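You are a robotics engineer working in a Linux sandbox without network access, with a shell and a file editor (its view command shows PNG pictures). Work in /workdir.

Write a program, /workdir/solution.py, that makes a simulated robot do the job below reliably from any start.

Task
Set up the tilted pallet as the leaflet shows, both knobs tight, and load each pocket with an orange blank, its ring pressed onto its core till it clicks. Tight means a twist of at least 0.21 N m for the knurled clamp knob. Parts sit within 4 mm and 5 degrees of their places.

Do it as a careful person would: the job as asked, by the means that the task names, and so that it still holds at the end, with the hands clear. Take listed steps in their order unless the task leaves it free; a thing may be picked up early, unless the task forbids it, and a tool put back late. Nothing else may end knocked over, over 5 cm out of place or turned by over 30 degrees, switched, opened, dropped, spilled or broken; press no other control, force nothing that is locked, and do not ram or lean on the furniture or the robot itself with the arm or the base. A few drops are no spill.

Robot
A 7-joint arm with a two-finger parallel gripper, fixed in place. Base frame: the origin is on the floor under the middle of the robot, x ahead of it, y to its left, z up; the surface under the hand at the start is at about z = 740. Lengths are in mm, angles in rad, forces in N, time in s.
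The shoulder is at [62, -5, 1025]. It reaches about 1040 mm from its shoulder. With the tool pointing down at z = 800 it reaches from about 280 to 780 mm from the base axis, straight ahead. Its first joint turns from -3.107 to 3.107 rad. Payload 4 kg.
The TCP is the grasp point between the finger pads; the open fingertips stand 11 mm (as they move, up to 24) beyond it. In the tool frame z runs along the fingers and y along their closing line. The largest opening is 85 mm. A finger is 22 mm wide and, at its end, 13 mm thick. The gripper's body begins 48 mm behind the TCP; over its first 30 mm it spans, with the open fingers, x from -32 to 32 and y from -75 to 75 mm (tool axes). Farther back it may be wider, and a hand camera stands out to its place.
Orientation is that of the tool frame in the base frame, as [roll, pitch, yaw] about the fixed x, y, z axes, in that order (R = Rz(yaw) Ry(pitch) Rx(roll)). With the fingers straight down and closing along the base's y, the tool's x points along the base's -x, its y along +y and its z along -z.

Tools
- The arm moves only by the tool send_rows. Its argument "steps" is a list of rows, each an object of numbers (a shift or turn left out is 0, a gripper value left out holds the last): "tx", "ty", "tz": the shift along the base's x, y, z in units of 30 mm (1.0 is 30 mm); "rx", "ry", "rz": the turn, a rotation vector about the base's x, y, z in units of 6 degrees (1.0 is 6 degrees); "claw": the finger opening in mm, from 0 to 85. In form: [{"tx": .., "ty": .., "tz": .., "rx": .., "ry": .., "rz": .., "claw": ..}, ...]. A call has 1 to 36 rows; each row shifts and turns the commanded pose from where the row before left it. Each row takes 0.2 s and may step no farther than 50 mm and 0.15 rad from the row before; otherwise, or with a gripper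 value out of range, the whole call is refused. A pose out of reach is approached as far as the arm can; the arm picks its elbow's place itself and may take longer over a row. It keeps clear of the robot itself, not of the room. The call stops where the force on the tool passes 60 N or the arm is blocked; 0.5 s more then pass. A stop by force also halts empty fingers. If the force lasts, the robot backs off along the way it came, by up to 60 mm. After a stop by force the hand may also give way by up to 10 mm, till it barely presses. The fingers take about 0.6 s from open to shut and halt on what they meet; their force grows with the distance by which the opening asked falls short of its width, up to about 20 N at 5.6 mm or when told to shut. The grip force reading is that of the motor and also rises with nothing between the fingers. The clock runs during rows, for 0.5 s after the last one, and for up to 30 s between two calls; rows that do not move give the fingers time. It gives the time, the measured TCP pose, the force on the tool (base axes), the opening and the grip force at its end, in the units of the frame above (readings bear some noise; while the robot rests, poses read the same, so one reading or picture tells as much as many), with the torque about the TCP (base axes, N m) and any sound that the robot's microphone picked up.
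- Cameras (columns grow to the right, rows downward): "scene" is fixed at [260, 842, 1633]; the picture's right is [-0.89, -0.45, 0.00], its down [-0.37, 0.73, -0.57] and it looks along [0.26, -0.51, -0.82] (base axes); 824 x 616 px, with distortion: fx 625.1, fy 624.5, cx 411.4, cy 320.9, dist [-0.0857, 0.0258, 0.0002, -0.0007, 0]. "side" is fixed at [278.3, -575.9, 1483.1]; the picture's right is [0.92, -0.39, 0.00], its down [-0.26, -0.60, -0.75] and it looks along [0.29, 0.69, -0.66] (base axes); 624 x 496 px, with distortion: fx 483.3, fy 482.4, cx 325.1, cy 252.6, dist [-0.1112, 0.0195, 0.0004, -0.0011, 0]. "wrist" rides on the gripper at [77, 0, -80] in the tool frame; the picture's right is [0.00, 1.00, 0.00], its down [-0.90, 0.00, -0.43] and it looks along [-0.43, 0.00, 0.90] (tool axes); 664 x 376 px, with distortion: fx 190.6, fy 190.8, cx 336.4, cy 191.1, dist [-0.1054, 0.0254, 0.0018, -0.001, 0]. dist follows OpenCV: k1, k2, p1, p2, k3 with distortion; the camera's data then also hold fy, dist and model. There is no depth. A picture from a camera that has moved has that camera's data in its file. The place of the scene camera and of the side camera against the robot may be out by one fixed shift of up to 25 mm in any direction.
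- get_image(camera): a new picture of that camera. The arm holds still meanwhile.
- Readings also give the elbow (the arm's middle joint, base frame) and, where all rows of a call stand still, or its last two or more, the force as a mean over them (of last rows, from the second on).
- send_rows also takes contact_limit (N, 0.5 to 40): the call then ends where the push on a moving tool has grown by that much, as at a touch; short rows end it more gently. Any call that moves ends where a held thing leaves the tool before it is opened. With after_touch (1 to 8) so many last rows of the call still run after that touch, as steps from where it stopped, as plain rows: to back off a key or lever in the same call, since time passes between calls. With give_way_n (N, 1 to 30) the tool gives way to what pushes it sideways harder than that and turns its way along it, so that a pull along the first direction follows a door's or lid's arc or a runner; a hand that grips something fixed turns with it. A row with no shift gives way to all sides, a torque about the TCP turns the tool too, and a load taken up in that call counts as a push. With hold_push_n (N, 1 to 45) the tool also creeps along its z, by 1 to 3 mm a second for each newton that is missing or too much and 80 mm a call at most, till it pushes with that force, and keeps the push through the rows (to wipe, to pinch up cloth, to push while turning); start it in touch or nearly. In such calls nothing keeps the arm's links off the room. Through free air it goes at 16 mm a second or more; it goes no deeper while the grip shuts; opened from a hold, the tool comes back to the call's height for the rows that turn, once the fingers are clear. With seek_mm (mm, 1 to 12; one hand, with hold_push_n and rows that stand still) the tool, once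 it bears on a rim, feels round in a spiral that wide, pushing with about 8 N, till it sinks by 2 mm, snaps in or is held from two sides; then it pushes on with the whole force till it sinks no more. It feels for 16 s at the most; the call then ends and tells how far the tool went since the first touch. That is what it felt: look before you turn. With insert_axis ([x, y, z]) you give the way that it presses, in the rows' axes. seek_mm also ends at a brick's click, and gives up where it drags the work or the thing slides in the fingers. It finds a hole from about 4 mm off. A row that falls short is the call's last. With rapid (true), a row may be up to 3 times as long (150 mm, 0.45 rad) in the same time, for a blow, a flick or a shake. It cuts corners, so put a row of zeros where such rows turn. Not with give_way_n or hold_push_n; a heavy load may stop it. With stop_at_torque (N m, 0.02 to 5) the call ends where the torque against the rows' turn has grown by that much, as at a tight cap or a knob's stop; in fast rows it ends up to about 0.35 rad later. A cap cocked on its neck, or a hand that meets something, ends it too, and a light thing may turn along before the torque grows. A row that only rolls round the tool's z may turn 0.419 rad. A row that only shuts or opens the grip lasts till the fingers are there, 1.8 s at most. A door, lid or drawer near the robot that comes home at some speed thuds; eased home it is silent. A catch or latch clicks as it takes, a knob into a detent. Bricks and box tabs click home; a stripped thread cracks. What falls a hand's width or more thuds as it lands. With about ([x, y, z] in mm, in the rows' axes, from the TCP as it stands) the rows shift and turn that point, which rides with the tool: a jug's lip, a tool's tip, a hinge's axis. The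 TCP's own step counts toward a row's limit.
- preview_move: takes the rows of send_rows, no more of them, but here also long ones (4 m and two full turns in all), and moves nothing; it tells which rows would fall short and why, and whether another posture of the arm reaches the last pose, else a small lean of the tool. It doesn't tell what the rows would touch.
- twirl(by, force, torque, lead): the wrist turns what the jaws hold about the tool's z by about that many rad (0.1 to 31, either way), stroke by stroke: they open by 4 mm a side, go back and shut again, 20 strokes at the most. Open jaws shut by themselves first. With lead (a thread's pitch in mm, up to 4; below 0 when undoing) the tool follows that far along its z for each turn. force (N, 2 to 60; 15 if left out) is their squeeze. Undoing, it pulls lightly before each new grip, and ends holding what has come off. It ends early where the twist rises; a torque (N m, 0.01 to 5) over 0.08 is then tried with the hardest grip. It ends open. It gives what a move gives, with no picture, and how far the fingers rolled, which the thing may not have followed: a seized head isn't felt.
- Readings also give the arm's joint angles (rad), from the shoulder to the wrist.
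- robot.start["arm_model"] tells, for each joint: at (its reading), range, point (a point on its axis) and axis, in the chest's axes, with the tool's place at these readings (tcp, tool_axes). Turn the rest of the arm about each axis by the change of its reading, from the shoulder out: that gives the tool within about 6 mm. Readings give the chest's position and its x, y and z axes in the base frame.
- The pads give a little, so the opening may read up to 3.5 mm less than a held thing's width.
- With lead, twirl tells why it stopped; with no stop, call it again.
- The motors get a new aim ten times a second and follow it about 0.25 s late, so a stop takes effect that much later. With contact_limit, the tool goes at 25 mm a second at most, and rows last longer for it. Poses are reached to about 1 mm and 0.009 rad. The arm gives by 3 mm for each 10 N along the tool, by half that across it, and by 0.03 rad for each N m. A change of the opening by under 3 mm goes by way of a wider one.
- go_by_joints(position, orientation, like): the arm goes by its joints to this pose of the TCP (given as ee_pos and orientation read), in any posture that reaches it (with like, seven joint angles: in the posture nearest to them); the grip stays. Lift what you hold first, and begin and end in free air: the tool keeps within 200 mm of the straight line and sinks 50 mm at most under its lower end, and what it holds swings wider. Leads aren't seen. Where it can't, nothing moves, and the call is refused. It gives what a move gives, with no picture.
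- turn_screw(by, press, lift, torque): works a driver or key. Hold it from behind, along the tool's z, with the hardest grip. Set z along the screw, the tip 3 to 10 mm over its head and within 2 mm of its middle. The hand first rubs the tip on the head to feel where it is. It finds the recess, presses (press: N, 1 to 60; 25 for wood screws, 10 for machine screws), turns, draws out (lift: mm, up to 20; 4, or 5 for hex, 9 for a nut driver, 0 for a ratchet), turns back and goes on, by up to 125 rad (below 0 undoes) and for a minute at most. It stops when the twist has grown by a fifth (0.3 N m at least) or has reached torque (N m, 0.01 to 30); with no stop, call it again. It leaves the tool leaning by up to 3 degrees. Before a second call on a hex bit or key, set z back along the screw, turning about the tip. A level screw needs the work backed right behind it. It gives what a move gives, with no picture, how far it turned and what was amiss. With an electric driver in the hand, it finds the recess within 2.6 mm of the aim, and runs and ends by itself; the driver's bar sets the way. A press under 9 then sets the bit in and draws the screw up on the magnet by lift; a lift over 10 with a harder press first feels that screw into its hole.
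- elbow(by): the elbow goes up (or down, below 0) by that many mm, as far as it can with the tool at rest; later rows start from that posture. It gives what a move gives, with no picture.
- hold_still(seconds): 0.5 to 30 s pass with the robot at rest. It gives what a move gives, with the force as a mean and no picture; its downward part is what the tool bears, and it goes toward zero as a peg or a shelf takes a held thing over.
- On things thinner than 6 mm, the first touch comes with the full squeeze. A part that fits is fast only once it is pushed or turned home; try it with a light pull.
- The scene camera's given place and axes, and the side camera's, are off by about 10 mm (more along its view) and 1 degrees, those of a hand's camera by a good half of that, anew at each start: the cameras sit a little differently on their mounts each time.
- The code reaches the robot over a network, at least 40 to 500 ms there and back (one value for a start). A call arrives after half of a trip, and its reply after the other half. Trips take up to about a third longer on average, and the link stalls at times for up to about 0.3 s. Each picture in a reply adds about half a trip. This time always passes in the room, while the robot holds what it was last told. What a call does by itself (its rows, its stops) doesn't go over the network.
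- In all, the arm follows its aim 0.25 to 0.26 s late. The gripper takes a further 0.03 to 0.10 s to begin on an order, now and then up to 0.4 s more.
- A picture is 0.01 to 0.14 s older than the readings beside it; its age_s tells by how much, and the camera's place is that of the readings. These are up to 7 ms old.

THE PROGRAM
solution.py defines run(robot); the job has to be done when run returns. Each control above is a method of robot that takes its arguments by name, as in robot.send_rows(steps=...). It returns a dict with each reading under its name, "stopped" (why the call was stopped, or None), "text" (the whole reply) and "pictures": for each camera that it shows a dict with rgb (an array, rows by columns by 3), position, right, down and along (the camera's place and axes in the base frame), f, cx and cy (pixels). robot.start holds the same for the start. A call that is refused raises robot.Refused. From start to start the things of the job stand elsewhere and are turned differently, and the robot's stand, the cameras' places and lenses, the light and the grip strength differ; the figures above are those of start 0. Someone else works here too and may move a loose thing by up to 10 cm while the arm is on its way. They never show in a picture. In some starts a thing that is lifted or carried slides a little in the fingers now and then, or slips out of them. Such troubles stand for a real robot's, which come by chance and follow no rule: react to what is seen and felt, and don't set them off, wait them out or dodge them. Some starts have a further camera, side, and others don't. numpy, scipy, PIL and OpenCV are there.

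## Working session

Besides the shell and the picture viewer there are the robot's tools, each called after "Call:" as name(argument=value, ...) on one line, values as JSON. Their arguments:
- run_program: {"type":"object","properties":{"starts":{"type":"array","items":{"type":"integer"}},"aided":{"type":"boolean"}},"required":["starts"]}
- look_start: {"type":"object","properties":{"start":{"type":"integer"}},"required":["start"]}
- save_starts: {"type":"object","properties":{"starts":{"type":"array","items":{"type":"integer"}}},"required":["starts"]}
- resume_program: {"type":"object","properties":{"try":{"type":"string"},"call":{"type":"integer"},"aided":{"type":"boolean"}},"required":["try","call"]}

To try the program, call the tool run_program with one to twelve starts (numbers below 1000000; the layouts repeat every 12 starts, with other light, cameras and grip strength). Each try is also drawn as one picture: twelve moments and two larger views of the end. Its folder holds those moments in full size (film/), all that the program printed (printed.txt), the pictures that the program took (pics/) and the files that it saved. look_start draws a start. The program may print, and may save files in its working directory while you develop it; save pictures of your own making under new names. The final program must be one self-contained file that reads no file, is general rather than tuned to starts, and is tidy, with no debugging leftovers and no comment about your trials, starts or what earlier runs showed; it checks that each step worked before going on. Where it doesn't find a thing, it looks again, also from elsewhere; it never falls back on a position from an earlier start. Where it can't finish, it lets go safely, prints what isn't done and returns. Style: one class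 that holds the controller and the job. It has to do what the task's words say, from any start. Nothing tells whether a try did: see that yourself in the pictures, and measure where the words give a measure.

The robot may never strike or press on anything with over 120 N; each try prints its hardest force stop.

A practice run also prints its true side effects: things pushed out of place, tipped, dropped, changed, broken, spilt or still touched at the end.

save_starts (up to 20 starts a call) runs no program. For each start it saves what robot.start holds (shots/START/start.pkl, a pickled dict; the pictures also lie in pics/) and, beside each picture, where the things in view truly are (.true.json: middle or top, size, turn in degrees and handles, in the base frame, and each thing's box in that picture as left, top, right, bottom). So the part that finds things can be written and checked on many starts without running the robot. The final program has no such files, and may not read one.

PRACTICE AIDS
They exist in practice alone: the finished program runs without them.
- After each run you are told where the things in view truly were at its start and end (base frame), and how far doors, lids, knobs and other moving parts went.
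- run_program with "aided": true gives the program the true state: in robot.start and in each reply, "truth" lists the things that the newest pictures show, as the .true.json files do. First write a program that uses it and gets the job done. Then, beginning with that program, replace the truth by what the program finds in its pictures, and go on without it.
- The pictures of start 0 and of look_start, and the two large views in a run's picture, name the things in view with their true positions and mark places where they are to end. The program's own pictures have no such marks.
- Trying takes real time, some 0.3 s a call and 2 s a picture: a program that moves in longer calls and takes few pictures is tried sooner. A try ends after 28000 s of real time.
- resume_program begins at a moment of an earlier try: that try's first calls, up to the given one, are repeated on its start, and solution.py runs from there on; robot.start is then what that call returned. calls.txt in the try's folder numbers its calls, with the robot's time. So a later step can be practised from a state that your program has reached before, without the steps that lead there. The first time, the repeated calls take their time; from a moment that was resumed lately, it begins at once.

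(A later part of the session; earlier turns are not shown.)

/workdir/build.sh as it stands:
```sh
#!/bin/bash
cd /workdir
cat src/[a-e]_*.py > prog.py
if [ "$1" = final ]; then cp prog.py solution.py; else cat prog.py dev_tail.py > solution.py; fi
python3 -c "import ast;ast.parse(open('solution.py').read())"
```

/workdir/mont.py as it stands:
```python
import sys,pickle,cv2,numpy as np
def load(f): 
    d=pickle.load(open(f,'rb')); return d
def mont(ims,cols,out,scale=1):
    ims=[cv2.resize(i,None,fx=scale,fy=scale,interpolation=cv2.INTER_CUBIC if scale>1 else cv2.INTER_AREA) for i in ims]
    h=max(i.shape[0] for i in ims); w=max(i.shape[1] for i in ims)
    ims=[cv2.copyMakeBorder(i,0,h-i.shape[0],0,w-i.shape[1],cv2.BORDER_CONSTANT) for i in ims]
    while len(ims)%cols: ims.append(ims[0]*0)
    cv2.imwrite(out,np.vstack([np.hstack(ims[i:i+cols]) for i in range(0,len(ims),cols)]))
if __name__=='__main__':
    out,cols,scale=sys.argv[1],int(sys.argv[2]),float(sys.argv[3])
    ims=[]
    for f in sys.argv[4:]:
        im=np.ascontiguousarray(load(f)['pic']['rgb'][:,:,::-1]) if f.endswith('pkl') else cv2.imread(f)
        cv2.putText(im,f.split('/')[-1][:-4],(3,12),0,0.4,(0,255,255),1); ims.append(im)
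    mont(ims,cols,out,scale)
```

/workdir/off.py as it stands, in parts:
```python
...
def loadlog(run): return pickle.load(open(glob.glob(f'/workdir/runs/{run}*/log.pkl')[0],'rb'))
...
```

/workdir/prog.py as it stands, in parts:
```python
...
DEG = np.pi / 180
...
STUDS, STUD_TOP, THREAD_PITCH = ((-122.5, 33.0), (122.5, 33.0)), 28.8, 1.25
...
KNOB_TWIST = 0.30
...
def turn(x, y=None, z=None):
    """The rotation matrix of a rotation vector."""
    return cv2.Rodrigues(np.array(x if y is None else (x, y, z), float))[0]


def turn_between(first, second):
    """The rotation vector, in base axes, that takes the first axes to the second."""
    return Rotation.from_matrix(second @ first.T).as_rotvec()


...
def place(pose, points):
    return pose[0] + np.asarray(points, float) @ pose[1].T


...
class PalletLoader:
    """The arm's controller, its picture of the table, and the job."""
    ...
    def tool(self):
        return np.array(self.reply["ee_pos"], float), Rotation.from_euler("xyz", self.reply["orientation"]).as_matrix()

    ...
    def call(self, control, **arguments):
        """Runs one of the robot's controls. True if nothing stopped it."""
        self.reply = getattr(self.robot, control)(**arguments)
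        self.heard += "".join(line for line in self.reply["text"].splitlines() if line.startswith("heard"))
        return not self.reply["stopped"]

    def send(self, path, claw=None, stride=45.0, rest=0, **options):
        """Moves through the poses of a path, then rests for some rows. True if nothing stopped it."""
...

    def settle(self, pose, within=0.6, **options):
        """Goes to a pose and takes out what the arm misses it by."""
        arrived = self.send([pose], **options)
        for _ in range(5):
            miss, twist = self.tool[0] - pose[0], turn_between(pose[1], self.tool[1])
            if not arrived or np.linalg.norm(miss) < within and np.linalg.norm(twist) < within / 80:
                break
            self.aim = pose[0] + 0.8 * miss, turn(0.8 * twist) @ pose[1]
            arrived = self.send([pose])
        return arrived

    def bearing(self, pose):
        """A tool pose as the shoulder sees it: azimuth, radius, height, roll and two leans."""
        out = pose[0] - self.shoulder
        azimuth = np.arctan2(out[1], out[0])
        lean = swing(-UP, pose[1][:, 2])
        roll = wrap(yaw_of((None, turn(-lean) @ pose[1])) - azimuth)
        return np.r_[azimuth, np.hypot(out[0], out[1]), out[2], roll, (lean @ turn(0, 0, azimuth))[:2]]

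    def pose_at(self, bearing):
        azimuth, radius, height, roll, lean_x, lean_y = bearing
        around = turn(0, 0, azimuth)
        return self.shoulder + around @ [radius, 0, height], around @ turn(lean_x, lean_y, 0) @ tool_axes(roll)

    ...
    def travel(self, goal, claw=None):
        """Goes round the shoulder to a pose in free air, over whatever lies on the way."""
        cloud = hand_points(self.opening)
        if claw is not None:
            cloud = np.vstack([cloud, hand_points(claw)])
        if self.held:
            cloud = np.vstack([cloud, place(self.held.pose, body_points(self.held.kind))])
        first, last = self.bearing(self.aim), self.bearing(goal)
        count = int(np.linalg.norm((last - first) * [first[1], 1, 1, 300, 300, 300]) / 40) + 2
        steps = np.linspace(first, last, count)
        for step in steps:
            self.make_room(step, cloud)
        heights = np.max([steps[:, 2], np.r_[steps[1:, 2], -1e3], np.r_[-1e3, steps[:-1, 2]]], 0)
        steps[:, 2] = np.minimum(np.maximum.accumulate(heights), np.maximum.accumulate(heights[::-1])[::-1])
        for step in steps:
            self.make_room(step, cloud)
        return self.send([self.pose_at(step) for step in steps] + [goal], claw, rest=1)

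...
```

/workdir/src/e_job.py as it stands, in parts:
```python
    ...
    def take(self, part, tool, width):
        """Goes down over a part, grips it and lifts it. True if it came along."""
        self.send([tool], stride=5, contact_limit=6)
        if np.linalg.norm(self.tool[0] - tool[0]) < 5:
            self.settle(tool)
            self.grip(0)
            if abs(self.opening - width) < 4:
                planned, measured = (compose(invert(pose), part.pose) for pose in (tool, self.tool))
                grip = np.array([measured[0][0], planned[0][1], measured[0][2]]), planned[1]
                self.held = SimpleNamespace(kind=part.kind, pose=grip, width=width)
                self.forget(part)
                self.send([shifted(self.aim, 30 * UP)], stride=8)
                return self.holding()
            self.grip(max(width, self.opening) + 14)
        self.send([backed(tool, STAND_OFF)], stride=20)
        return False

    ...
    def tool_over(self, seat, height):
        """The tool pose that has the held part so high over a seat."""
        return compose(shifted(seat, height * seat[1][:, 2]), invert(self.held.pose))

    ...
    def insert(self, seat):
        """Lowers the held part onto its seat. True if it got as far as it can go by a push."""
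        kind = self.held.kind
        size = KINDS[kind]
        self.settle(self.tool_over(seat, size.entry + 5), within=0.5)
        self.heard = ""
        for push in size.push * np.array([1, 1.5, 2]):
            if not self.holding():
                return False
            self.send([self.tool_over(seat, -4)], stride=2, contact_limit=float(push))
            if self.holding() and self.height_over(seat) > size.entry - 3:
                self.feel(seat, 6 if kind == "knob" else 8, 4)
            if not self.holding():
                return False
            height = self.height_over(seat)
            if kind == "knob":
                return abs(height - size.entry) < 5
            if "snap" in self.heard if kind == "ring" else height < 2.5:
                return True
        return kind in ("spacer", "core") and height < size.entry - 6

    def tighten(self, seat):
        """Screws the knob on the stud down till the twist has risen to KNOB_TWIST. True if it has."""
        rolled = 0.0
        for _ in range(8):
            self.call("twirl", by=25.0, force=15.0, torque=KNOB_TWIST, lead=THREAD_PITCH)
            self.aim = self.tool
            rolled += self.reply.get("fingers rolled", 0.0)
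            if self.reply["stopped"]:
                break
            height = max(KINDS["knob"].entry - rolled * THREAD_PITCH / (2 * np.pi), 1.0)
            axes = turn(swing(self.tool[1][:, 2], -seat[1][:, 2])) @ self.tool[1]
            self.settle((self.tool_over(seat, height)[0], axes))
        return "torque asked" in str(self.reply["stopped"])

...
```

```bash
cd /workdir && cat runs/011*/trace.txt | cut -c1-200
```

```text
  #1 survey -> None [649.8 200.  782.4] table 739.8 mount [-2.5 -2.4 -6.2] ['c', 'c', 'c', 'c', 'c', 'k', 'k', 'r', 'r', 'r', 'r', 'r', 's', 's']
== fit ('spacer', 0) t 39.4
  #20 see_again spacer[673.7 -17.2 740. ] -> spacer[673.7 -16.9 739.8] 
  #21 take spacer[673.7 -16.9 739.8] -> True lean 0 roll 2 w 18.2
  #27 check_hold -> None [-0.2 -0.   0.3  0.  -0.3 -0. ] share 1.00 n 23
     #34 send_rows ['contact_limit'] [-122.5   32.7   55.5] w 18.2 stopped in row 6: the force on the tool change []
     #35 send_rows ['hold_push_n', 'seek_mm', 'insert_axis'] [-121.9   32.    27.9] w 18.2 stopped in row 4: it sank and bears again, or  ['the tool went since the first touch: [7.1, -0.5,']
  #28 insert [681.3 322.5 792.1] -> True at [-0.6 -0.  -0.7]
  #38 find_seated spacer -> [681.3 322.5 792.1] [-0.2  0.7  0. ] share 0.60 n 24
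== fit ('spacer', 1) t 81.1
  #40 see_again spacer[502.5 152.5 740. ] -> spacer[502.9 152.3 739.8] 
  #41 take spacer[502.9 152.3 739.8] -> True lean 0 roll 56 w 18.1
  #51 check_hold -> None [ 0.1 -0.1 -0.5  0.   0.2 -0. ] share 1.00 n 22
     #56 send_rows ['contact_limit'] [121.5  32.6  27.3] w 18.1 stopped in row 19: the force on the tool chang []
  #52 insert [681.4  77.5 792.1] -> True at [-1.   0.3 -0.6]
  #59 find_seated spacer -> [681.4  77.5 792.1] [-1.   0.1  0. ] share 0.68 n 27
== fit ('plate', 0) t 111.0
  #61 see_again plate[624.1 568.2 740. ] -> plate[624.1 566.9 739.8] 
  #62 take plate[624.1 566.9 739.8] -> True lean 35 roll -29 w 14.2
  #72 check_hold -> None [ 0.5 -0.3 -0.7  0.  -0.  -0.2] share 0.89 n 82
     #79 send_rows ['contact_limit'] [ 0.2 39.6 48.4] w 14.2 stopped in row 11: the force on the tool chang []
  #73 insert [645.1 200.  797.7] -> True at [-0.2 -0.   0.3]
  #82 find_seated plate -> [645.2 200.1 797.8] [-0.2  0.1  0. ] share 0.93 n 85
== fit ('knob', 0) t 142.5
  #84 see_again knob[489.7 344.2 740. ] -> knob[489.5 344.8 739.8] 
  #85 take knob[489.5 344.8 739.8] -> True lean 0 roll 6 w 30.1
  #91 check_hold -> None [-0.8 -0.3 -0.2  0.   0.1 -0. ] share 0.81 n 21
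     #93 send_rows ['contact_limit'] [-121.5   32.    53.5] w 30.1 stopped in row 5: the force on the tool change []
     #94 send_rows ['hold_push_n', 'seek_mm', 'insert_axis'] [-121.2   31.7   53.4] w 29.4 stopped in row 4: it sank and bears again, or  ['the tool went since the first touch: [-0.2, -0.2']
  #92 insert [675.7 322.5 810.5] -> True at [-0.1 -0.8  7.4]
     #95 twirl [] [-122.    32.9   51. ] w 44.4 None ['fingers rolled: 15.882']
     #102 twirl [] [-121.9   33.1   50. ] w 44.4 None ['fingers rolled: 15.533']
     #109 twirl [] [-122.    33.    49.6] w 44.4 the twist at the wrist rose to the torque aske ['fingers rolled: 6.51']
  #95 tighten [675.7 322.5 810.5] -> True 
  #112 find_seated knob -> [675.7 322.5 810.5] [-0.5 -0.1  0. ] share 1.00 n 40
== fit ('knob', 1) t 362.4
  #114 see_again knob[462.2 290.  739.8] -> knob[462.4 290.1 739.8] 
  #115 take knob[462.4 290.1 739.8] -> True lean 0 roll 39 w 29.7
  #121 check_hold -> None [-0.7 -0.1 -0.8  0.   0.2 -0. ] share 0.93 n 25
     #128 send_rows ['contact_limit'] [122.  33.  54.] w 29.7 stopped in row 6: the force on the tool change []
  #122 insert [675.7  77.5 810.5] -> True at [-0.4  0.6  6.9]
     #130 twirl [] [121.7  33.1  50.8] w 44.5 None ['fingers rolled: 15.882']
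     #134 twirl [] [122.1  33.1  51.1] w 44.5 None ['fingers rolled: 15.708']
     #141 twirl [] [122.   32.9  49.6] w 44.5 the twist at the wrist rose to the torque aske ['fingers rolled: 6.493']
  #130 tighten [675.7  77.5 810.5] -> True 
  #144 find_seated knob -> [675.7  77.5 810.5] [-0.9 -0.5  0. ] share 1.00 n 40
== fit ('core', 0) t 595.8
  #146 see_again core[500.1 219.  739.8] -> core[499.9 219.1 739.8] 
  #147 take core[499.9 219.1 739.8] -> True lean 0 roll 4 w 35.9
  #154 check_hold -> None [-0.1 -0.2 -0.1  0.2  0.1 -0. ] share 1.00 n 15
     #157 send_rows ['contact_limit'] [-49.7  32.8  61.4] w 35.9 stopped in row 15: the force on the tool chang []
  #155 insert [681.4 250.2 792.1] -> True at [-0.6  0.  -0.7]
  #160 find_seated core -> [681.4 250.2 792.1] [-0.6  0.6 -0. ] share 0.47 n 7
== fit ('core', 1) t 620.7
  #162 see_again core[509.4  36.5 739.8] -> core[509.7  36.9 739.8] 
  #163 take core[509.7  36.9 739.8] -> True lean 0 roll -5 w 35.7
  #170 check_hold -> None [-0.1 -0.1  0.2  0.1 -0.4  0. ] share 1.00 n 16
     #177 send_rows ['contact_limit'] [49.8 34.1 61.6] w 35.7 stopped in row 15: the force on the tool chang []
  #171 insert [681.5 150.2 792.2] -> True at [ 0.7 -0.7 -0.8]
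  #180 find_seated core -> [681.5 150.2 792.2] [-0.5  0.6 -0. ] share 0.50 n 8
== fit ('core', 2) t 648.9
  #182 see_again core[ 473.2 -151.4  739.8] -> core[ 473.1 -150.6  739.8] 
  #183 take core[ 473.1 -150.6  739.8] -> True lean 0 roll 5 w 36.3
  #189 check_hold -> None [-0.8  0.  -0.7 -0.  -2.6 -0. ] share 1.00 n 15
     #196 send_rows ['contact_limit'] [-100.6  -32.7   64.2] w 36.3 stopped in row 14: the force on the tool chang []
  #190 insert [618.2 300.1 772.7] -> True at [ 1.4 -0.2  1.7]
  #199 find_seated core -> [618.2 300.1 772.7] [-1.   0.1 -0. ] share 0.67 n 10
== fit ('core', 3) t 678.2
  #201 see_again core[768.6 -59.4 739.8] -> core[768.5 -59.8 739.8] 
  #202 take core[768.5 -59.8 739.8] -> True lean 7 roll 5 w 35.9
  #211 check_hold -> None [-0.1 -0.  -0.2  0.   0.   0. ] share 1.00 n 15
     #214 send_rows ['contact_limit'] [ -1.2 -34.   62.9] w 35.9 stopped in row 15: the force on the tool chang []
  #212 insert [618.3 200.1 772.8] -> True at [ 0.4  1.2 -0.9]
  #217 find_seated core -> [618.3 200.1 772.8] [-0.2  0.2 -0. ] share 0.47 n 7
== fit ('core', 4) t 705.6
  #219 see_again core[797.5 150.6 739.8] -> core[797.6 150.8 739.8] 
  #220 take core[797.6 150.8 739.8] -> True lean 14 roll 3 w 36.1
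  #227 check_hold -> None [-0.  -0.  -0.1  0.   0.   0. ] share 1.00 n 14
     #234 send_rows ['contact_limit'] [101.3 -35.   63.9] w 36.1 stopped in row 15: the force on the tool chang []
  #228 insert [618.4 100.1 772.8] -> True at [ 0.9 -0.8 -0.7]
  #237 find_seated core -> [618.4 100.1 772.8] [-1.2 -0.  -0. ] share 0.86 n 12
== fit ('ring', 0) t 733.5
  #239 see_again ring[ 469.9 -241.1  739.8] -> ring[ 470.1 -241.4  739.8] 
  #240 take ring[ 470.1 -241.4  739.8] -> True lean 0 roll 0 w 54.6
     #245 send_rows [] [232.6  -9.8  77.1] w 0.0 stopped in row 10: the held thing left the too []
  #245 go [650.1 249.9 893.4] -> False 
  #247 see_again ring[586.6 -47.  739.8] -> ring[587.6 -46.8 739.8] 
  #248 take ring[587.6 -46.8 739.8] -> True lean 0 roll 5 w 54.9
  #257 check_hold -> None [-0.  -0.1 -1.   0.   0.7 -0. ] share 0.87 n 27
     #264 send_rows ['contact_limit'] [-49.7  32.9  64.2] w 54.9 None ['heard: snap']
  #258 insert [670.5 250.2 827.5] -> True at [-0.3 -0.  -1.4]
  #267 find_seated ring -> [670.5 250.2 827.5] [-0.1  0.2  0. ] share 0.47 n 19
== fit ('ring', 1) t 779.5
  #269 see_again ring[ 562.9 -182.8  739.8] -> ring[ 562.8 -182.6  739.8] 
  #270 take ring[ 562.8 -182.6  739.8] -> True lean 0 roll 5 w 54.8
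  #276 check_hold -> None [-0.  -0.  -0.4  0.  -1.   0. ] share 1.00 n 30
     #283 send_rows ['contact_limit'] [49.4 33.4 65.2] w 54.8 None ['heard: snap']
  #277 insert [670.6 150.2 827.5] -> True at [ 0.3  0.1 -1.1]
  #286 find_seated ring -> [670.6 150.2 827.5] [0.4 0.6 0. ] share 0.53 n 21
== fit ('ring', 2) t 808.9
  #288 see_again ring[ 616.6 -212.8  739.8] -> ring[ 616.6 -212.5  739.8] 
  #289 take ring[ 616.6 -212.5  739.8] -> True lean 0 roll 6 w 55.0
  #299 check_hold -> None [ 0.3  0.1 -0.5 -0.  -2.1 -0. ] share 0.97 n 29
     #305 send_rows ['contact_limit'] [-101.1  -32.    64.9] w 55.0 None ['heard: snap']
  #300 insert [607.4 300.1 808.1] -> True at [ 0.4  0.9 -1.3]
  #308 find_seated ring -> [607.4 300.1 808.1] [ 0.5  0.5 -0. ] share 0.62 n 25
== fit ('ring', 3) t 841.0
  #310 see_again ring[ 744.8 -147.6  739.8] -> ring[ 745.  -148.   739.8] 
  #311 take ring[ 745.  -148.   739.8] -> True lean 7 roll -3 w 54.7
  #316 check_hold -> None [ 0.4 -0.1 -0.7  0.   0.4  0. ] share 0.93 n 28
     #323 send_rows ['contact_limit'] [  0.2 -34.8  65.9] w 54.7 stopped in row 13: the force on the tool chang ['heard: snap']
  #317 insert [607.5 200.1 808.1] -> True at [-0.4  0.1 -1.2]
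  #326 find_seated ring -> [607.5 200.1 808.1] [-0.4  0.5 -0. ] share 0.65 n 26
== fit ('ring', 4) t 869.5
  #328 see_again ring[ 724.2 -282.6  739.8] -> ring[ 724.5 -282.8  739.8] 
  #329 take ring[ 724.5 -282.8  739.8] -> True lean 7 roll -7 w 54.8
  #335 check_hold -> None [ 0.1 -0.2 -0.7  0.   0.   0. ] share 0.89 n 25
     #339 send_rows ['contact_limit'] [100.1 -35.7  65.9] w 54.8 None ['heard: snap']
  #336 insert [607.6 100.1 808.2] -> True at [-0.9  1.  -1.2]
  #342 find_seated ring -> [607.6 100.1 808.2] [-0.4  0.7 -0. ] share 0.68 n 27
```

```bash
cd /workdir && cat > t14.py <<'EOF'
from off import *
log=loadlog(sys.argv[1]); tot={}; last=0
for n,kw,r,dt in log[1:]:
    k=n+('/'+','.join(k for k in kw if k in('contact_limit','seek_mm')) if n=='send_rows' else '')
    t=r.get('time',last); a=tot.setdefault(k,[0,0,0]); a[0]+=1; a[1]+=dt; a[2]+=t-last; last=t
for k,a in tot.items(): print(k,a[0],'real %.0f sim %.0f'%(a[1],a[2]))
for i in range(238,248):
    n,kw,r,dt=log[i]; print(i,n,r.get('time'),r.get('ee_pos'),r.get('grip_width'),len(kw.get('steps',[])),[ (t['centre'],t['tilt']) for t in r.get('truth',[]) if 'ring' in t['name']])
print(log[245][2]['text'])
EOF
python3 t14.py 011; ls runs/011*/film
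```

```text
send_rows/ 248 real 297 sim 388
go_by_joints 1 real 3 sim 8
get_image 54 real 91 sim 0
send_rows/contact_limit 31 real 84 sim 111
send_rows/seek_mm 3 real 25 sim 29
twirl 6 real 305 sim 363
238 send_rows 738.3 [468.3, -240.9, 833.4] 69.7 14 [([745.0, -148.0, 756.0], 0), ([587.0, -47.0, 756.0], 0), ([725.0, -283.0, 756.0], 0), ([617.0, -213.0, 756.0], 0), ([470.0, -241.0, 756.0], 0)]
239 get_image None None None 0 [([745.0, -148.0, 756.0], 0), ([587.0, -47.0, 756.0], 0), ([725.0, -283.0, 756.0], 0), ([617.0, -213.0, 756.0], 0), ([470.0, -241.0, 756.0], 0)]
240 send_rows 742.3 [468.9, -240.7, 768.3] 69.7 14 [([745.0, -148.0, 756.0], 0), ([587.0, -47.0, 756.0], 0), ([725.0, -283.0, 756.0], 0), ([617.0, -213.0, 756.0], 0), ([470.0, -241.0, 756.0], 0)]
241 send_rows 743.2 [469.1, -240.8, 768.7] 69.7 1 [([745.0, -148.0, 756.0], 0), ([587.0, -47.0, 756.0], 0), ([725.0, -283.0, 756.0], 0), ([617.0, -213.0, 756.0], 0), ([470.0, -241.0, 756.0], 0)]
242 send_rows 744.1 [469.8, -241.6, 768.9] 69.7 1 [([745.0, -148.0, 756.0], 0), ([587.0, -47.0, 756.0], 0), ([725.0, -283.0, 756.0], 0), ([617.0, -213.0, 756.0], 0), ([470.0, -241.0, 756.0], 0)]
243 send_rows 745.7 [469.8, -241.6, 768.8] 54.6 1 [([745.0, -148.0, 756.0], 0), ([587.0, -47.0, 756.0], 0), ([725.0, -283.0, 756.0], 0), ([617.0, -213.0, 756.0], 0), ([470.0, -242.0, 756.0], 0)]
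244 send_rows 747.1 [470.5, -240.3, 798.6] 54.6 4 [([745.0, -148.0, 756.0], 0), ([587.0, -47.0, 756.0], 0), ([725.0, -283.0, 756.0], 0), ([617.0, -213.0, 756.0], 0), ([471.0, -241.0, 786.0], 0)]
245 send_rows 749.9 [617.8, -32.7, 853.3] 0.0 18 [([745.0, -148.0, 756.0], 0), ([587.0, -47.0, 756.0], 0), ([725.0, -283.0, 756.0], 0), ([617.0, -213.0, 756.0], 0), ([563.0, -183.0, 756.0], 0)]
246 send_rows 752.9 [585.6, -48.3, 833.1] 69.2 6 [([745.0, -148.0, 756.0], 0), ([587.0, -47.0, 756.0], 0), ([725.0, -283.0, 756.0], 0), ([617.0, -213.0, 756.0], 0), ([563.0, -183.0, 756.0], 0)]
247 get_image None None None 0 [([745.0, -148.0, 756.0], 0), ([587.0, -47.0, 756.0], 0), ([725.0, -283.0, 756.0], 0), ([617.0, -213.0, 756.0], 0), ([563.0, -183.0, 756.0], 0)]
time: 749.9
ee_pos: [617.8, -32.7, 853.3]
orientation: [3.04, -0.105, 0.267]
wrist_force: [-0.7, 0.5, -0.2]
torque: [0.0, -0.04, -0.02]
grip_width: 0.0
gripper_force: 28.7
joint angles: [-0.075, 0.695, -0.084, 1.525, 0.171, 0.801, 0.164]
elbow: [328.0, -26.7, 1348.6]
joints allow a turn about the tool's z of: [4.189, -3.491]
chest position: [-0.0, 0.1, 1024.8]
chest axes: [[1.0, 0.0001, 0.0], [-0.0001, 1.0, 0.0], [0.0, 0.0, 1.0]]
stopped in row 10: the held thing left the tool; the commanded pose is now the measured one
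00_0s.png
01_27s.png
02_55s.png
03_79s.png
04_97s.png
05_122s.png
06_151s.png
07_307s.png
08_403s.png
09_625s.png
10_731s.png
11_900s.png
```

View /workdir/runs/011_start24/film.png

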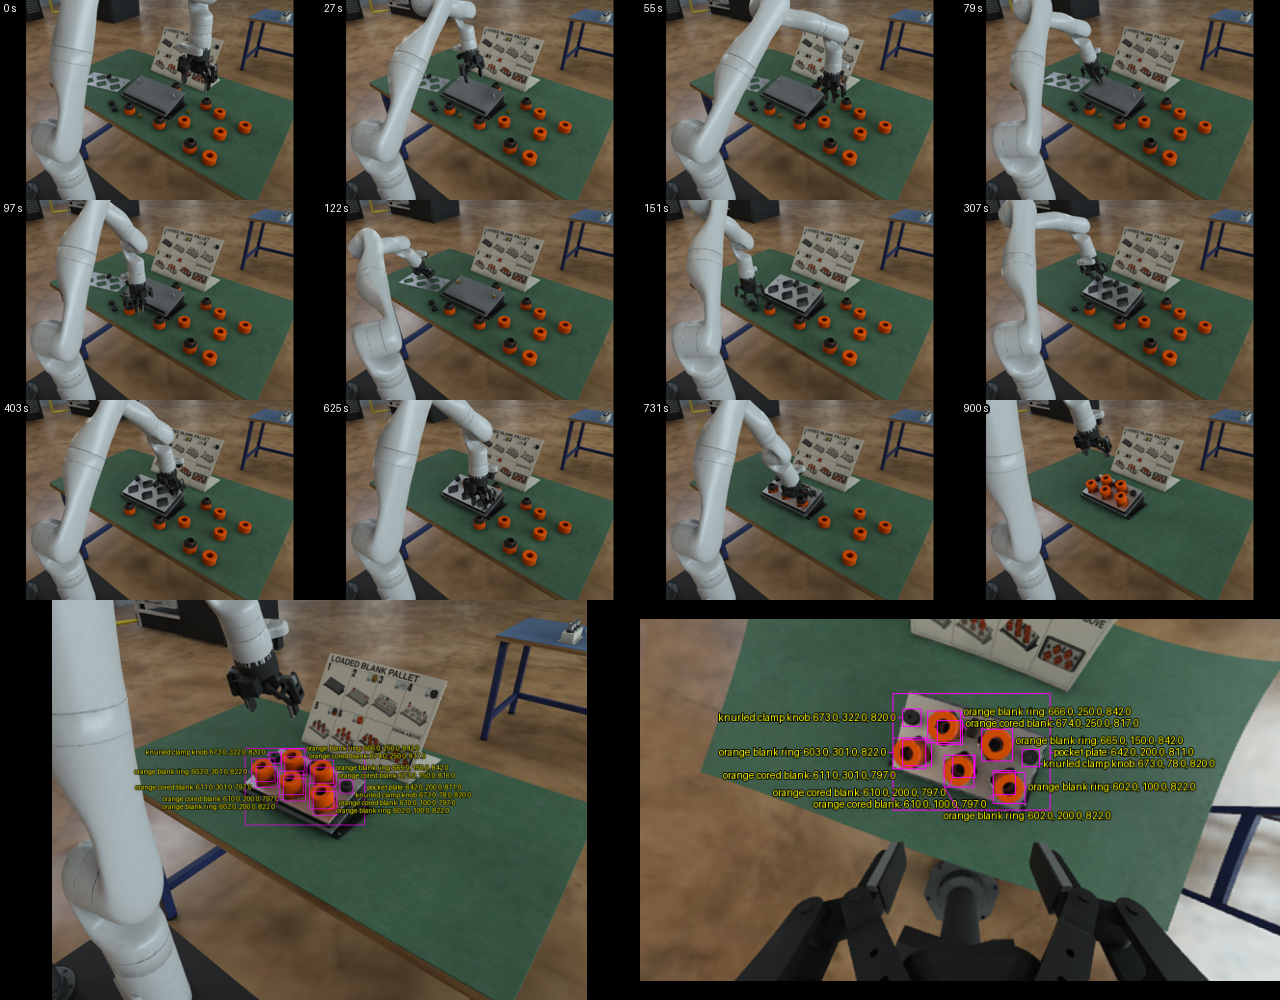

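```bash
cd /workdir && cat > t15.py <<'EOF'
from off import *
log=loadlog(sys.argv[1]); last=log[0][2]; n=0
def P(r): return np.array(r['ee_pos']),Rotation.from_euler('xyz',r['orientation']).as_matrix()
for i,(nm,kw,r,dt) in enumerate(log[1:],1):
    if 'ee_pos' not in r: continue
    if nm=='send_rows' and len(kw['steps'])==1 and 'claw' not in kw['steps'][0] and 20<i<130:
        s=kw['steps'][0]; c=np.array([s['tx'],s['ty'],s['tz']])*30; w=np.array([s['rx'],s['ry'],s['rz']])*6*DEG
        print(i,c.round(1),(P(r)[0]-P(last)[0]).round(1),(w*1000).round(),(turn_between(P(last)[1],P(r)[1])*1000).round())
    last=r
EOF
python3 t15.py 011
```

```text
22 [0. 0. 0.] [0.  0.  0.4] [0. 0. 0.] [-0. -2. -0.]
23 [-0.7  0.9  1. ] [-1.3  1.3  0.9] [-1. -6.  0.] [ -1. -10.   0.]
28 [  5.9   0.  -19.1] [  6.4  -0.9 -19.3] [0. 0. 0.] [-0.  0. -1.]
29 [ 1.1 -0.8 -1. ] [ 1.3 -0.6 -2.6] [-2.  4.  1.] [-7.  8. -2.]
30 [ 0.  -0.3  1.1] [ 0.4 -1.   1.6] [ 4. -2.  2.] [ 1. -2. -0.]
31 [-0.3  0.5 -0.2] [-0.1  0.  -0.1] [ 3. -0.  2.] [14. -0.  2.]
32 [-0.2  0.5 -0.1] [-0.6 -0.3 -0.3] [-8. -0.  0.] [-14.  -0.   8.]
33 [0.3 0.8 0.2] [ 0.7  0.8 -0.2] [ 3. -0. -6.] [-1.  2. -9.]
42 [0. 0. 0.] [0.3 0.1 0.4] [0. 0. 0.] [ 1. -2. -0.]
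43 [-0.9 -0.6  0.6] [-1.6 -0.2  0.5] [-1.  3.  2.] [-6.  6.  8.]
44 [ 0.4 -0.4  0.2] [0.1 0.  0. ] [ 4. -1. -4.] [ 2. -1. -3.]
45 [ 0.3 -0.4  0.2] [ 0.9 -1.1  0.6] [ 2. -0. -2.] [ 7.  5. -9.]
46 [-0.4  0.4 -0.2] [-1.3  1.  -0.2] [-3. -5.  6.] [ -1. -12.   9.]
47 [ 0.6 -0.4 -0.1] [ 0.9 -0.6  0.1] [-2.  5. -2.] [-4.  8.  0.]
52 [  5.9   0.  -19.1] [  6.   -1.  -19.8] [0. 0. 0.] [ 0. -2. -2.]
53 [-0.3  2.   0.5] [0.3 2.8 0.5] [-0.  5.  0.] [-1. 14.  2.]
54 [-0.5 -0.3  0.1] [-0.9 -0.1 -0.5] [ 0. -7. -1.] [  1. -12.   0.]
55 [ 0.2 -0.2  0.5] [ 0.3 -0.1  0.3] [-0.  3. -2.] [0. 0. 0.]
63 [0. 0. 0.] [-0.5  0.4  0.1] [0. 0. 0.] [0. 0. 0.]
64 [ 0.2 -0.7 -0.4] [-0.2 -1.5 -0.1] [-2. -4.  2.] [-0.  2. -0.]
65 [ 0.4  0.5 -0.3] [ 1.   0.6 -0.8] [-1. -5.  2.] [-5. -7.  2.]
66 [-0.4  0.   0.3] [-0.9 -0.6 -0.5] [ 3.  1. -0.] [0. 0. 0.]
67 [0.3 0.5 0.7] [-0.1  0.3  1.7] [ 3.  1. -0.] [ 7. -0. -0.]
68 [ 0.4  0.2 -0.6] [ 1.6 -0.5 -0.6] [-3.  1. -0.] [0. 0. 0.]
73 [  6.1  -0.3 -19.9] [  6.7   0.8 -20.3] [ 2. -0. -2.] [ 4. -4. -0.]
74 [-2.  -0.9  1.3] [-2.8 -2.1  2.3] [-0.  1. -2.] [-0. -2.  0.]
75 [ 0.2  0.7 -0.5] [ 1.2  0.8 -0.2] [-0.  3. -2.] [ 1.  5. -7.]
76 [-0.8  0.1 -0.3] [-2.4 -0.3 -1.1] [-1. -1.  4.] [-1. -1.  9.]
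77 [1.2 0.3 0.5] [1.2 0.8 1.6] [-0. -0. -3.] [0. 0. 0.]
78 [ 0.2 -0.3 -0.7] [ 0.5 -0.7  0.1] [-0. -0. -3.] [ -1.  -2. -10.]
86 [0. 0. 0.] [0.2 0.4 0.8] [0. 0. 0.] [ 1. -1.  0.]
87 [-0.   1.5 -0.6] [-0.1  1.6 -1.3] [-0.  2.  0.] [-6.  6.  1.]
92 [  5.9   0.  -19.1] [  5.1  -2.4 -18.4] [0. 0. 0.] [0. 0. 0.]
96 [-0.9  0.1  1.3] [-1.7  0.   1.1] [9. 9. 3.] [10. 10.  8.]
97 [0.6 0.1 0.2] [ 1.3  0.6 -0.1] [-1. -1. -4.] [-1.  2. -0.]
98 [-0.4 -0.4  0.2] [-0.5  0.3  1. ] [-0. -3. -4.] [ 0. -0. -9.]
99 [-0.  -0.6 -0.6] [ 1.  -0.8 -1.1] [-0. -3.  3.] [0. 0. 0.]
100 [-0.8 -0.   0.3] [-1.6  0.   1.2] [-0. -3.  3.] [ -1. -14.   9.]
101 [ 0.5 -0.  -0.6] [ 0.7  0.6 -1.7] [ 0.  9. -4.] [ -1.  14. -10.]
103 [-0.5  0.2 -0.9] [-0.6 -0.6 -0.7] [-11.   3.  -3.] [-13.   1.  -2.]
104 [ 0.1  0.6 -0.1] [-0.6  0.9 -0.2] [ 1.  2. -1.] [0. 0. 0.]
105 [ 0.6 -0.1  0. ] [1.1 0.1 0. ] [ 1.  2. -1.] [ 8.  7. -8.]
106 [-0.3 -0.2  0. ] [-0.7 -0.9 -0.3] [-5. -4.  5.] [-14.   1.   8.]
107 [0.2 0.6 0.3] [0.5 1.5 1.3] [ 6. -5. -1.] [ 7. -8.  1.]
108 [-0.2 -0.6 -0.8] [-0.2 -0.1 -0.9] [ 1.  2. -1.] [0. 0. 0.]
116 [0. 0. 0.] [0.  0.2 0.5] [0. 0. 0.] [ 1. -2. -0.]
117 [-1.   0.2 -1. ] [-1.8  0.2 -1.3] [-2. -1. -2.] [0. 0. 0.]
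122 [  5.9   0.  -19.1] [  5.3  -1.1 -18.5] [0. 0. 0.] [0. 0. 0.]
123 [0.6 0.  0.2] [ 0.7  0.8 -0.2] [-3.  3. -2.] [-7.  9. -7.]
124 [ 0.  -0.6  0.4] [ 0.4 -1.5  1.3] [ 3. -4.  3.] [ 7. -9.  6.]
125 [-0.3  0.6 -0.7] [-1.   1.2 -0.5] [-3.  3. -2.] [-7.  9. -6.]
126 [ 0.5 -0.4 -0.3] [ 0.3 -1.6 -0.8] [ 3. -4.  3.] [ 7. -7.  9.]
127 [0.3 0.9 0.4] [ 0.9  1.8 -0.6] [-3.  1. -4.] [ 0.  0. -9.]
```

```bash
cd /workdir && python3 - <<'EOF'
s=open('src/b_arm.py').read()
a=s.index('    def settle('); b=s.index('    def bearing(')
s=s[:a]+'''    def settle(self, pose, point=(0.0, 0.0, 20.0), within=0.6, level=0.016):
        """Takes out what the arm has missed a pose by, judged at a point of the tool.
        The wrist has play, so its turn is put right only where it is off by more than level."""
        for _ in range(5):
            miss, twist = place(self.tool, point) - place(pose, point), turn_between(pose[1], self.tool[1])
            askew = np.linalg.norm(twist) > level
            if np.linalg.norm(miss) < within and not askew:
                break
            self.aim = pose[0] + 0.6 * miss, turn(0.6 * twist * askew) @ pose[1]
            if not self.send([pose]):
                break

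'''+s[b:]
s=s.replace('''        return self.send([self.pose_at(step) for step in steps] + [goal], claw, rest=1)''','''        return self.send([self.pose_at(step) for step in steps] + [goal], claw, 28.0 if self.held else 45.0, rest=1)''')
s=s.replace('''[first[1], 1, 1, 300, 300, 300]) / 40) + 2''','''[first[1], 1, 1, 300, 300, 300]) / (24 if self.held else 38)) + 2''')
open('src/b_arm.py','w').write(s)
s=open('src/e_job.py').read()
s=s.replace('''        self.settle(self.tool_over(seat, size.entry + 5), within=0.5)
''','''        above = self.tool_over(seat, size.entry + 5)
        self.send([above])
        if kind == "plate":
            self.settle(above, level=0.007)
        else:
            self.settle(above, self.held.pose[0])
''')
s=s.replace('''            self.settle((self.tool_over(seat, height)[0], axes))
''','''            self.send([(self.tool_over(seat, height)[0], axes)])
            self.settle(self.aim, within=0.9)
''')
s=s.replace('''            self.settle(tool)
''','''            self.send([tool] * (self.aim is not tool), rest=0) if self.aim is not tool else None
            self.settle(tool, within=0.8)
''')
s=s.replace('''        self.send([tool], stride=5, contact_limit=6)
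        if np.linalg.norm(self.tool[0] - tool[0]) < 5:
            self.send([tool] * (self.aim is not tool), rest=0) if self.aim is not tool else None
''','''        if self.send([tool], stride=5, contact_limit=6) or np.linalg.norm(self.tool[0] - tool[0]) < 5:
''')
open('src/e_job.py','w').write(s)
s=open('build.sh').read()
s=s.replace('else cat prog.py dev_tail.py > solution.py; fi','else cat prog.py $1 dev_tail.py > solution.py; fi')
open('build.sh','w').write(s)
EOF
cat > fast.py <<'EOF'

def _tight(self, seat):
    self.call("twirl", by=3.0, force=15.0, torque=KNOB_TWIST, lead=THREAD_PITCH); self.aim=self.tool
    return True
PalletLoader.tighten=_tight
EOF
cat > an.py <<'EOF'
import sys,glob,re
for d in sorted(glob.glob(f'/workdir/runs/{sys.argv[1]}*')):
    try: L=open(d+'/trace.txt').read().split('\n')
    except Exception: print(d,'no trace'); continue
    print('####',d.split('/')[-1],open(d+'/printed.txt').read().strip().split('\n')[-1]); step=''
    for l in L:
        if l.startswith('=='): step=re.sub(r"[^a-z0-9]",'',l.split(' t ')[0][6:]); continue
        nums=lambda t:[float(x) for x in re.findall(r'-?\d+\.?\d*',t)]
        w=l.split()
        if len(w)<2: continue
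        k=w[1]; bad=True
        if k=='survey': bad=l.count("', '")!=13
        elif k=='see_again' and '-> None' not in l:
            a,b=re.findall(r'\[(.*?)\]',l)[:2]; a,b=nums(a),nums(b); bad=abs(a[0]-b[0])+abs(a[1]-b[1])>8
        elif k in('take','insert','tighten'): bad='True' not in l
        elif k=='check_hold':
            v=nums(re.findall(r'\[(.*?)\]',l)[-1]); bad=max(map(abs,v[:3]))>1.5 or max(map(abs,v[3:]))>3 or nums(l.split('share')[1])[0]<0.6
        elif k=='find_seated' and '-> None' not in l:
            v=nums(re.findall(r'\[(.*?)\]',l)[-1]); bad=max(map(abs,v[:2]))>2 and 'knob' not in l or nums(l.split('share')[1])[0]<0.4
        elif k=='twirl': bad=not('None' in l or 'rose to the torque' in l)
        elif k=='send_rows': bad=not(("['contact_limit']" in l and ('force on the tool c' in l or 'snap' in l) and 'thud' not in l) or ('seek_mm' in l and step.startswith('knob')))
        if bad: print(step,re.sub(r'\s+',' ',l).replace("['hold_push_n', 'seek_mm', 'insert_axis']",'seek').replace('stopped in row','row').replace("'the tool went since the first touch: ",'')[:int(sys.argv[2]) if len(sys.argv)>2 else 150])
EOF
./build.sh fast.py; grep -n "def take" -A8 prog.py; python3 an.py 011
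```

```text
570:    def take_posture(self, pose):
571-        """Goes by the joints to a pose in free air, with the elbow up and the wrist unwound."""
572-        bearing = self.bearing(pose)
573-        self.call("go_by_joints", position=pose[0].tolist(),
574-                  orientation=Rotation.from_matrix(pose[1]).as_euler("xyz").tolist(),
575-                  like=[float(bearing[0]), 0.2, 0.0, 1.5, 0.0, 1.0, 0.0])
576-        self.aim = self.tool
577-
578-    def make_room(self, bearing, cloud):
--
1007:    def take(self, part, tool, width):
1008-        """Goes down over a part, grips it and lifts it. True if it came along."""
1009-        if self.send([tool], stride=5, contact_limit=6) or np.linalg.norm(self.tool[0] - tool[0]) < 5:
1010-            self.settle(tool, within=0.8)
1011-            self.grip(0)
1012-            if abs(self.opening - width) < 4:
1013-                planned, measured = (compose(invert(pose), part.pose) for pose in (tool, self.tool))
1014-                grip = np.array([measured[0][0], planned[0][1], measured[0][2]]), planned[1]
1015-                self.held = SimpleNamespace(kind=part.kind, pose=grip, width=width)
#### 011_start24 calls 344 real 831 in calls 804 seated 15
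spacer0  #35 send_rows seek [-121.9 32. 27.9] w 18.2 row 4: it sank and bears again, or [[7.1, -0.5,']
ring0  #245 send_rows [] [232.6 -9.8 77.1] w 0.0 row 10: the held thing left the too []
ring0  #245 go [650.1 249.9 893.4] -> False 
```

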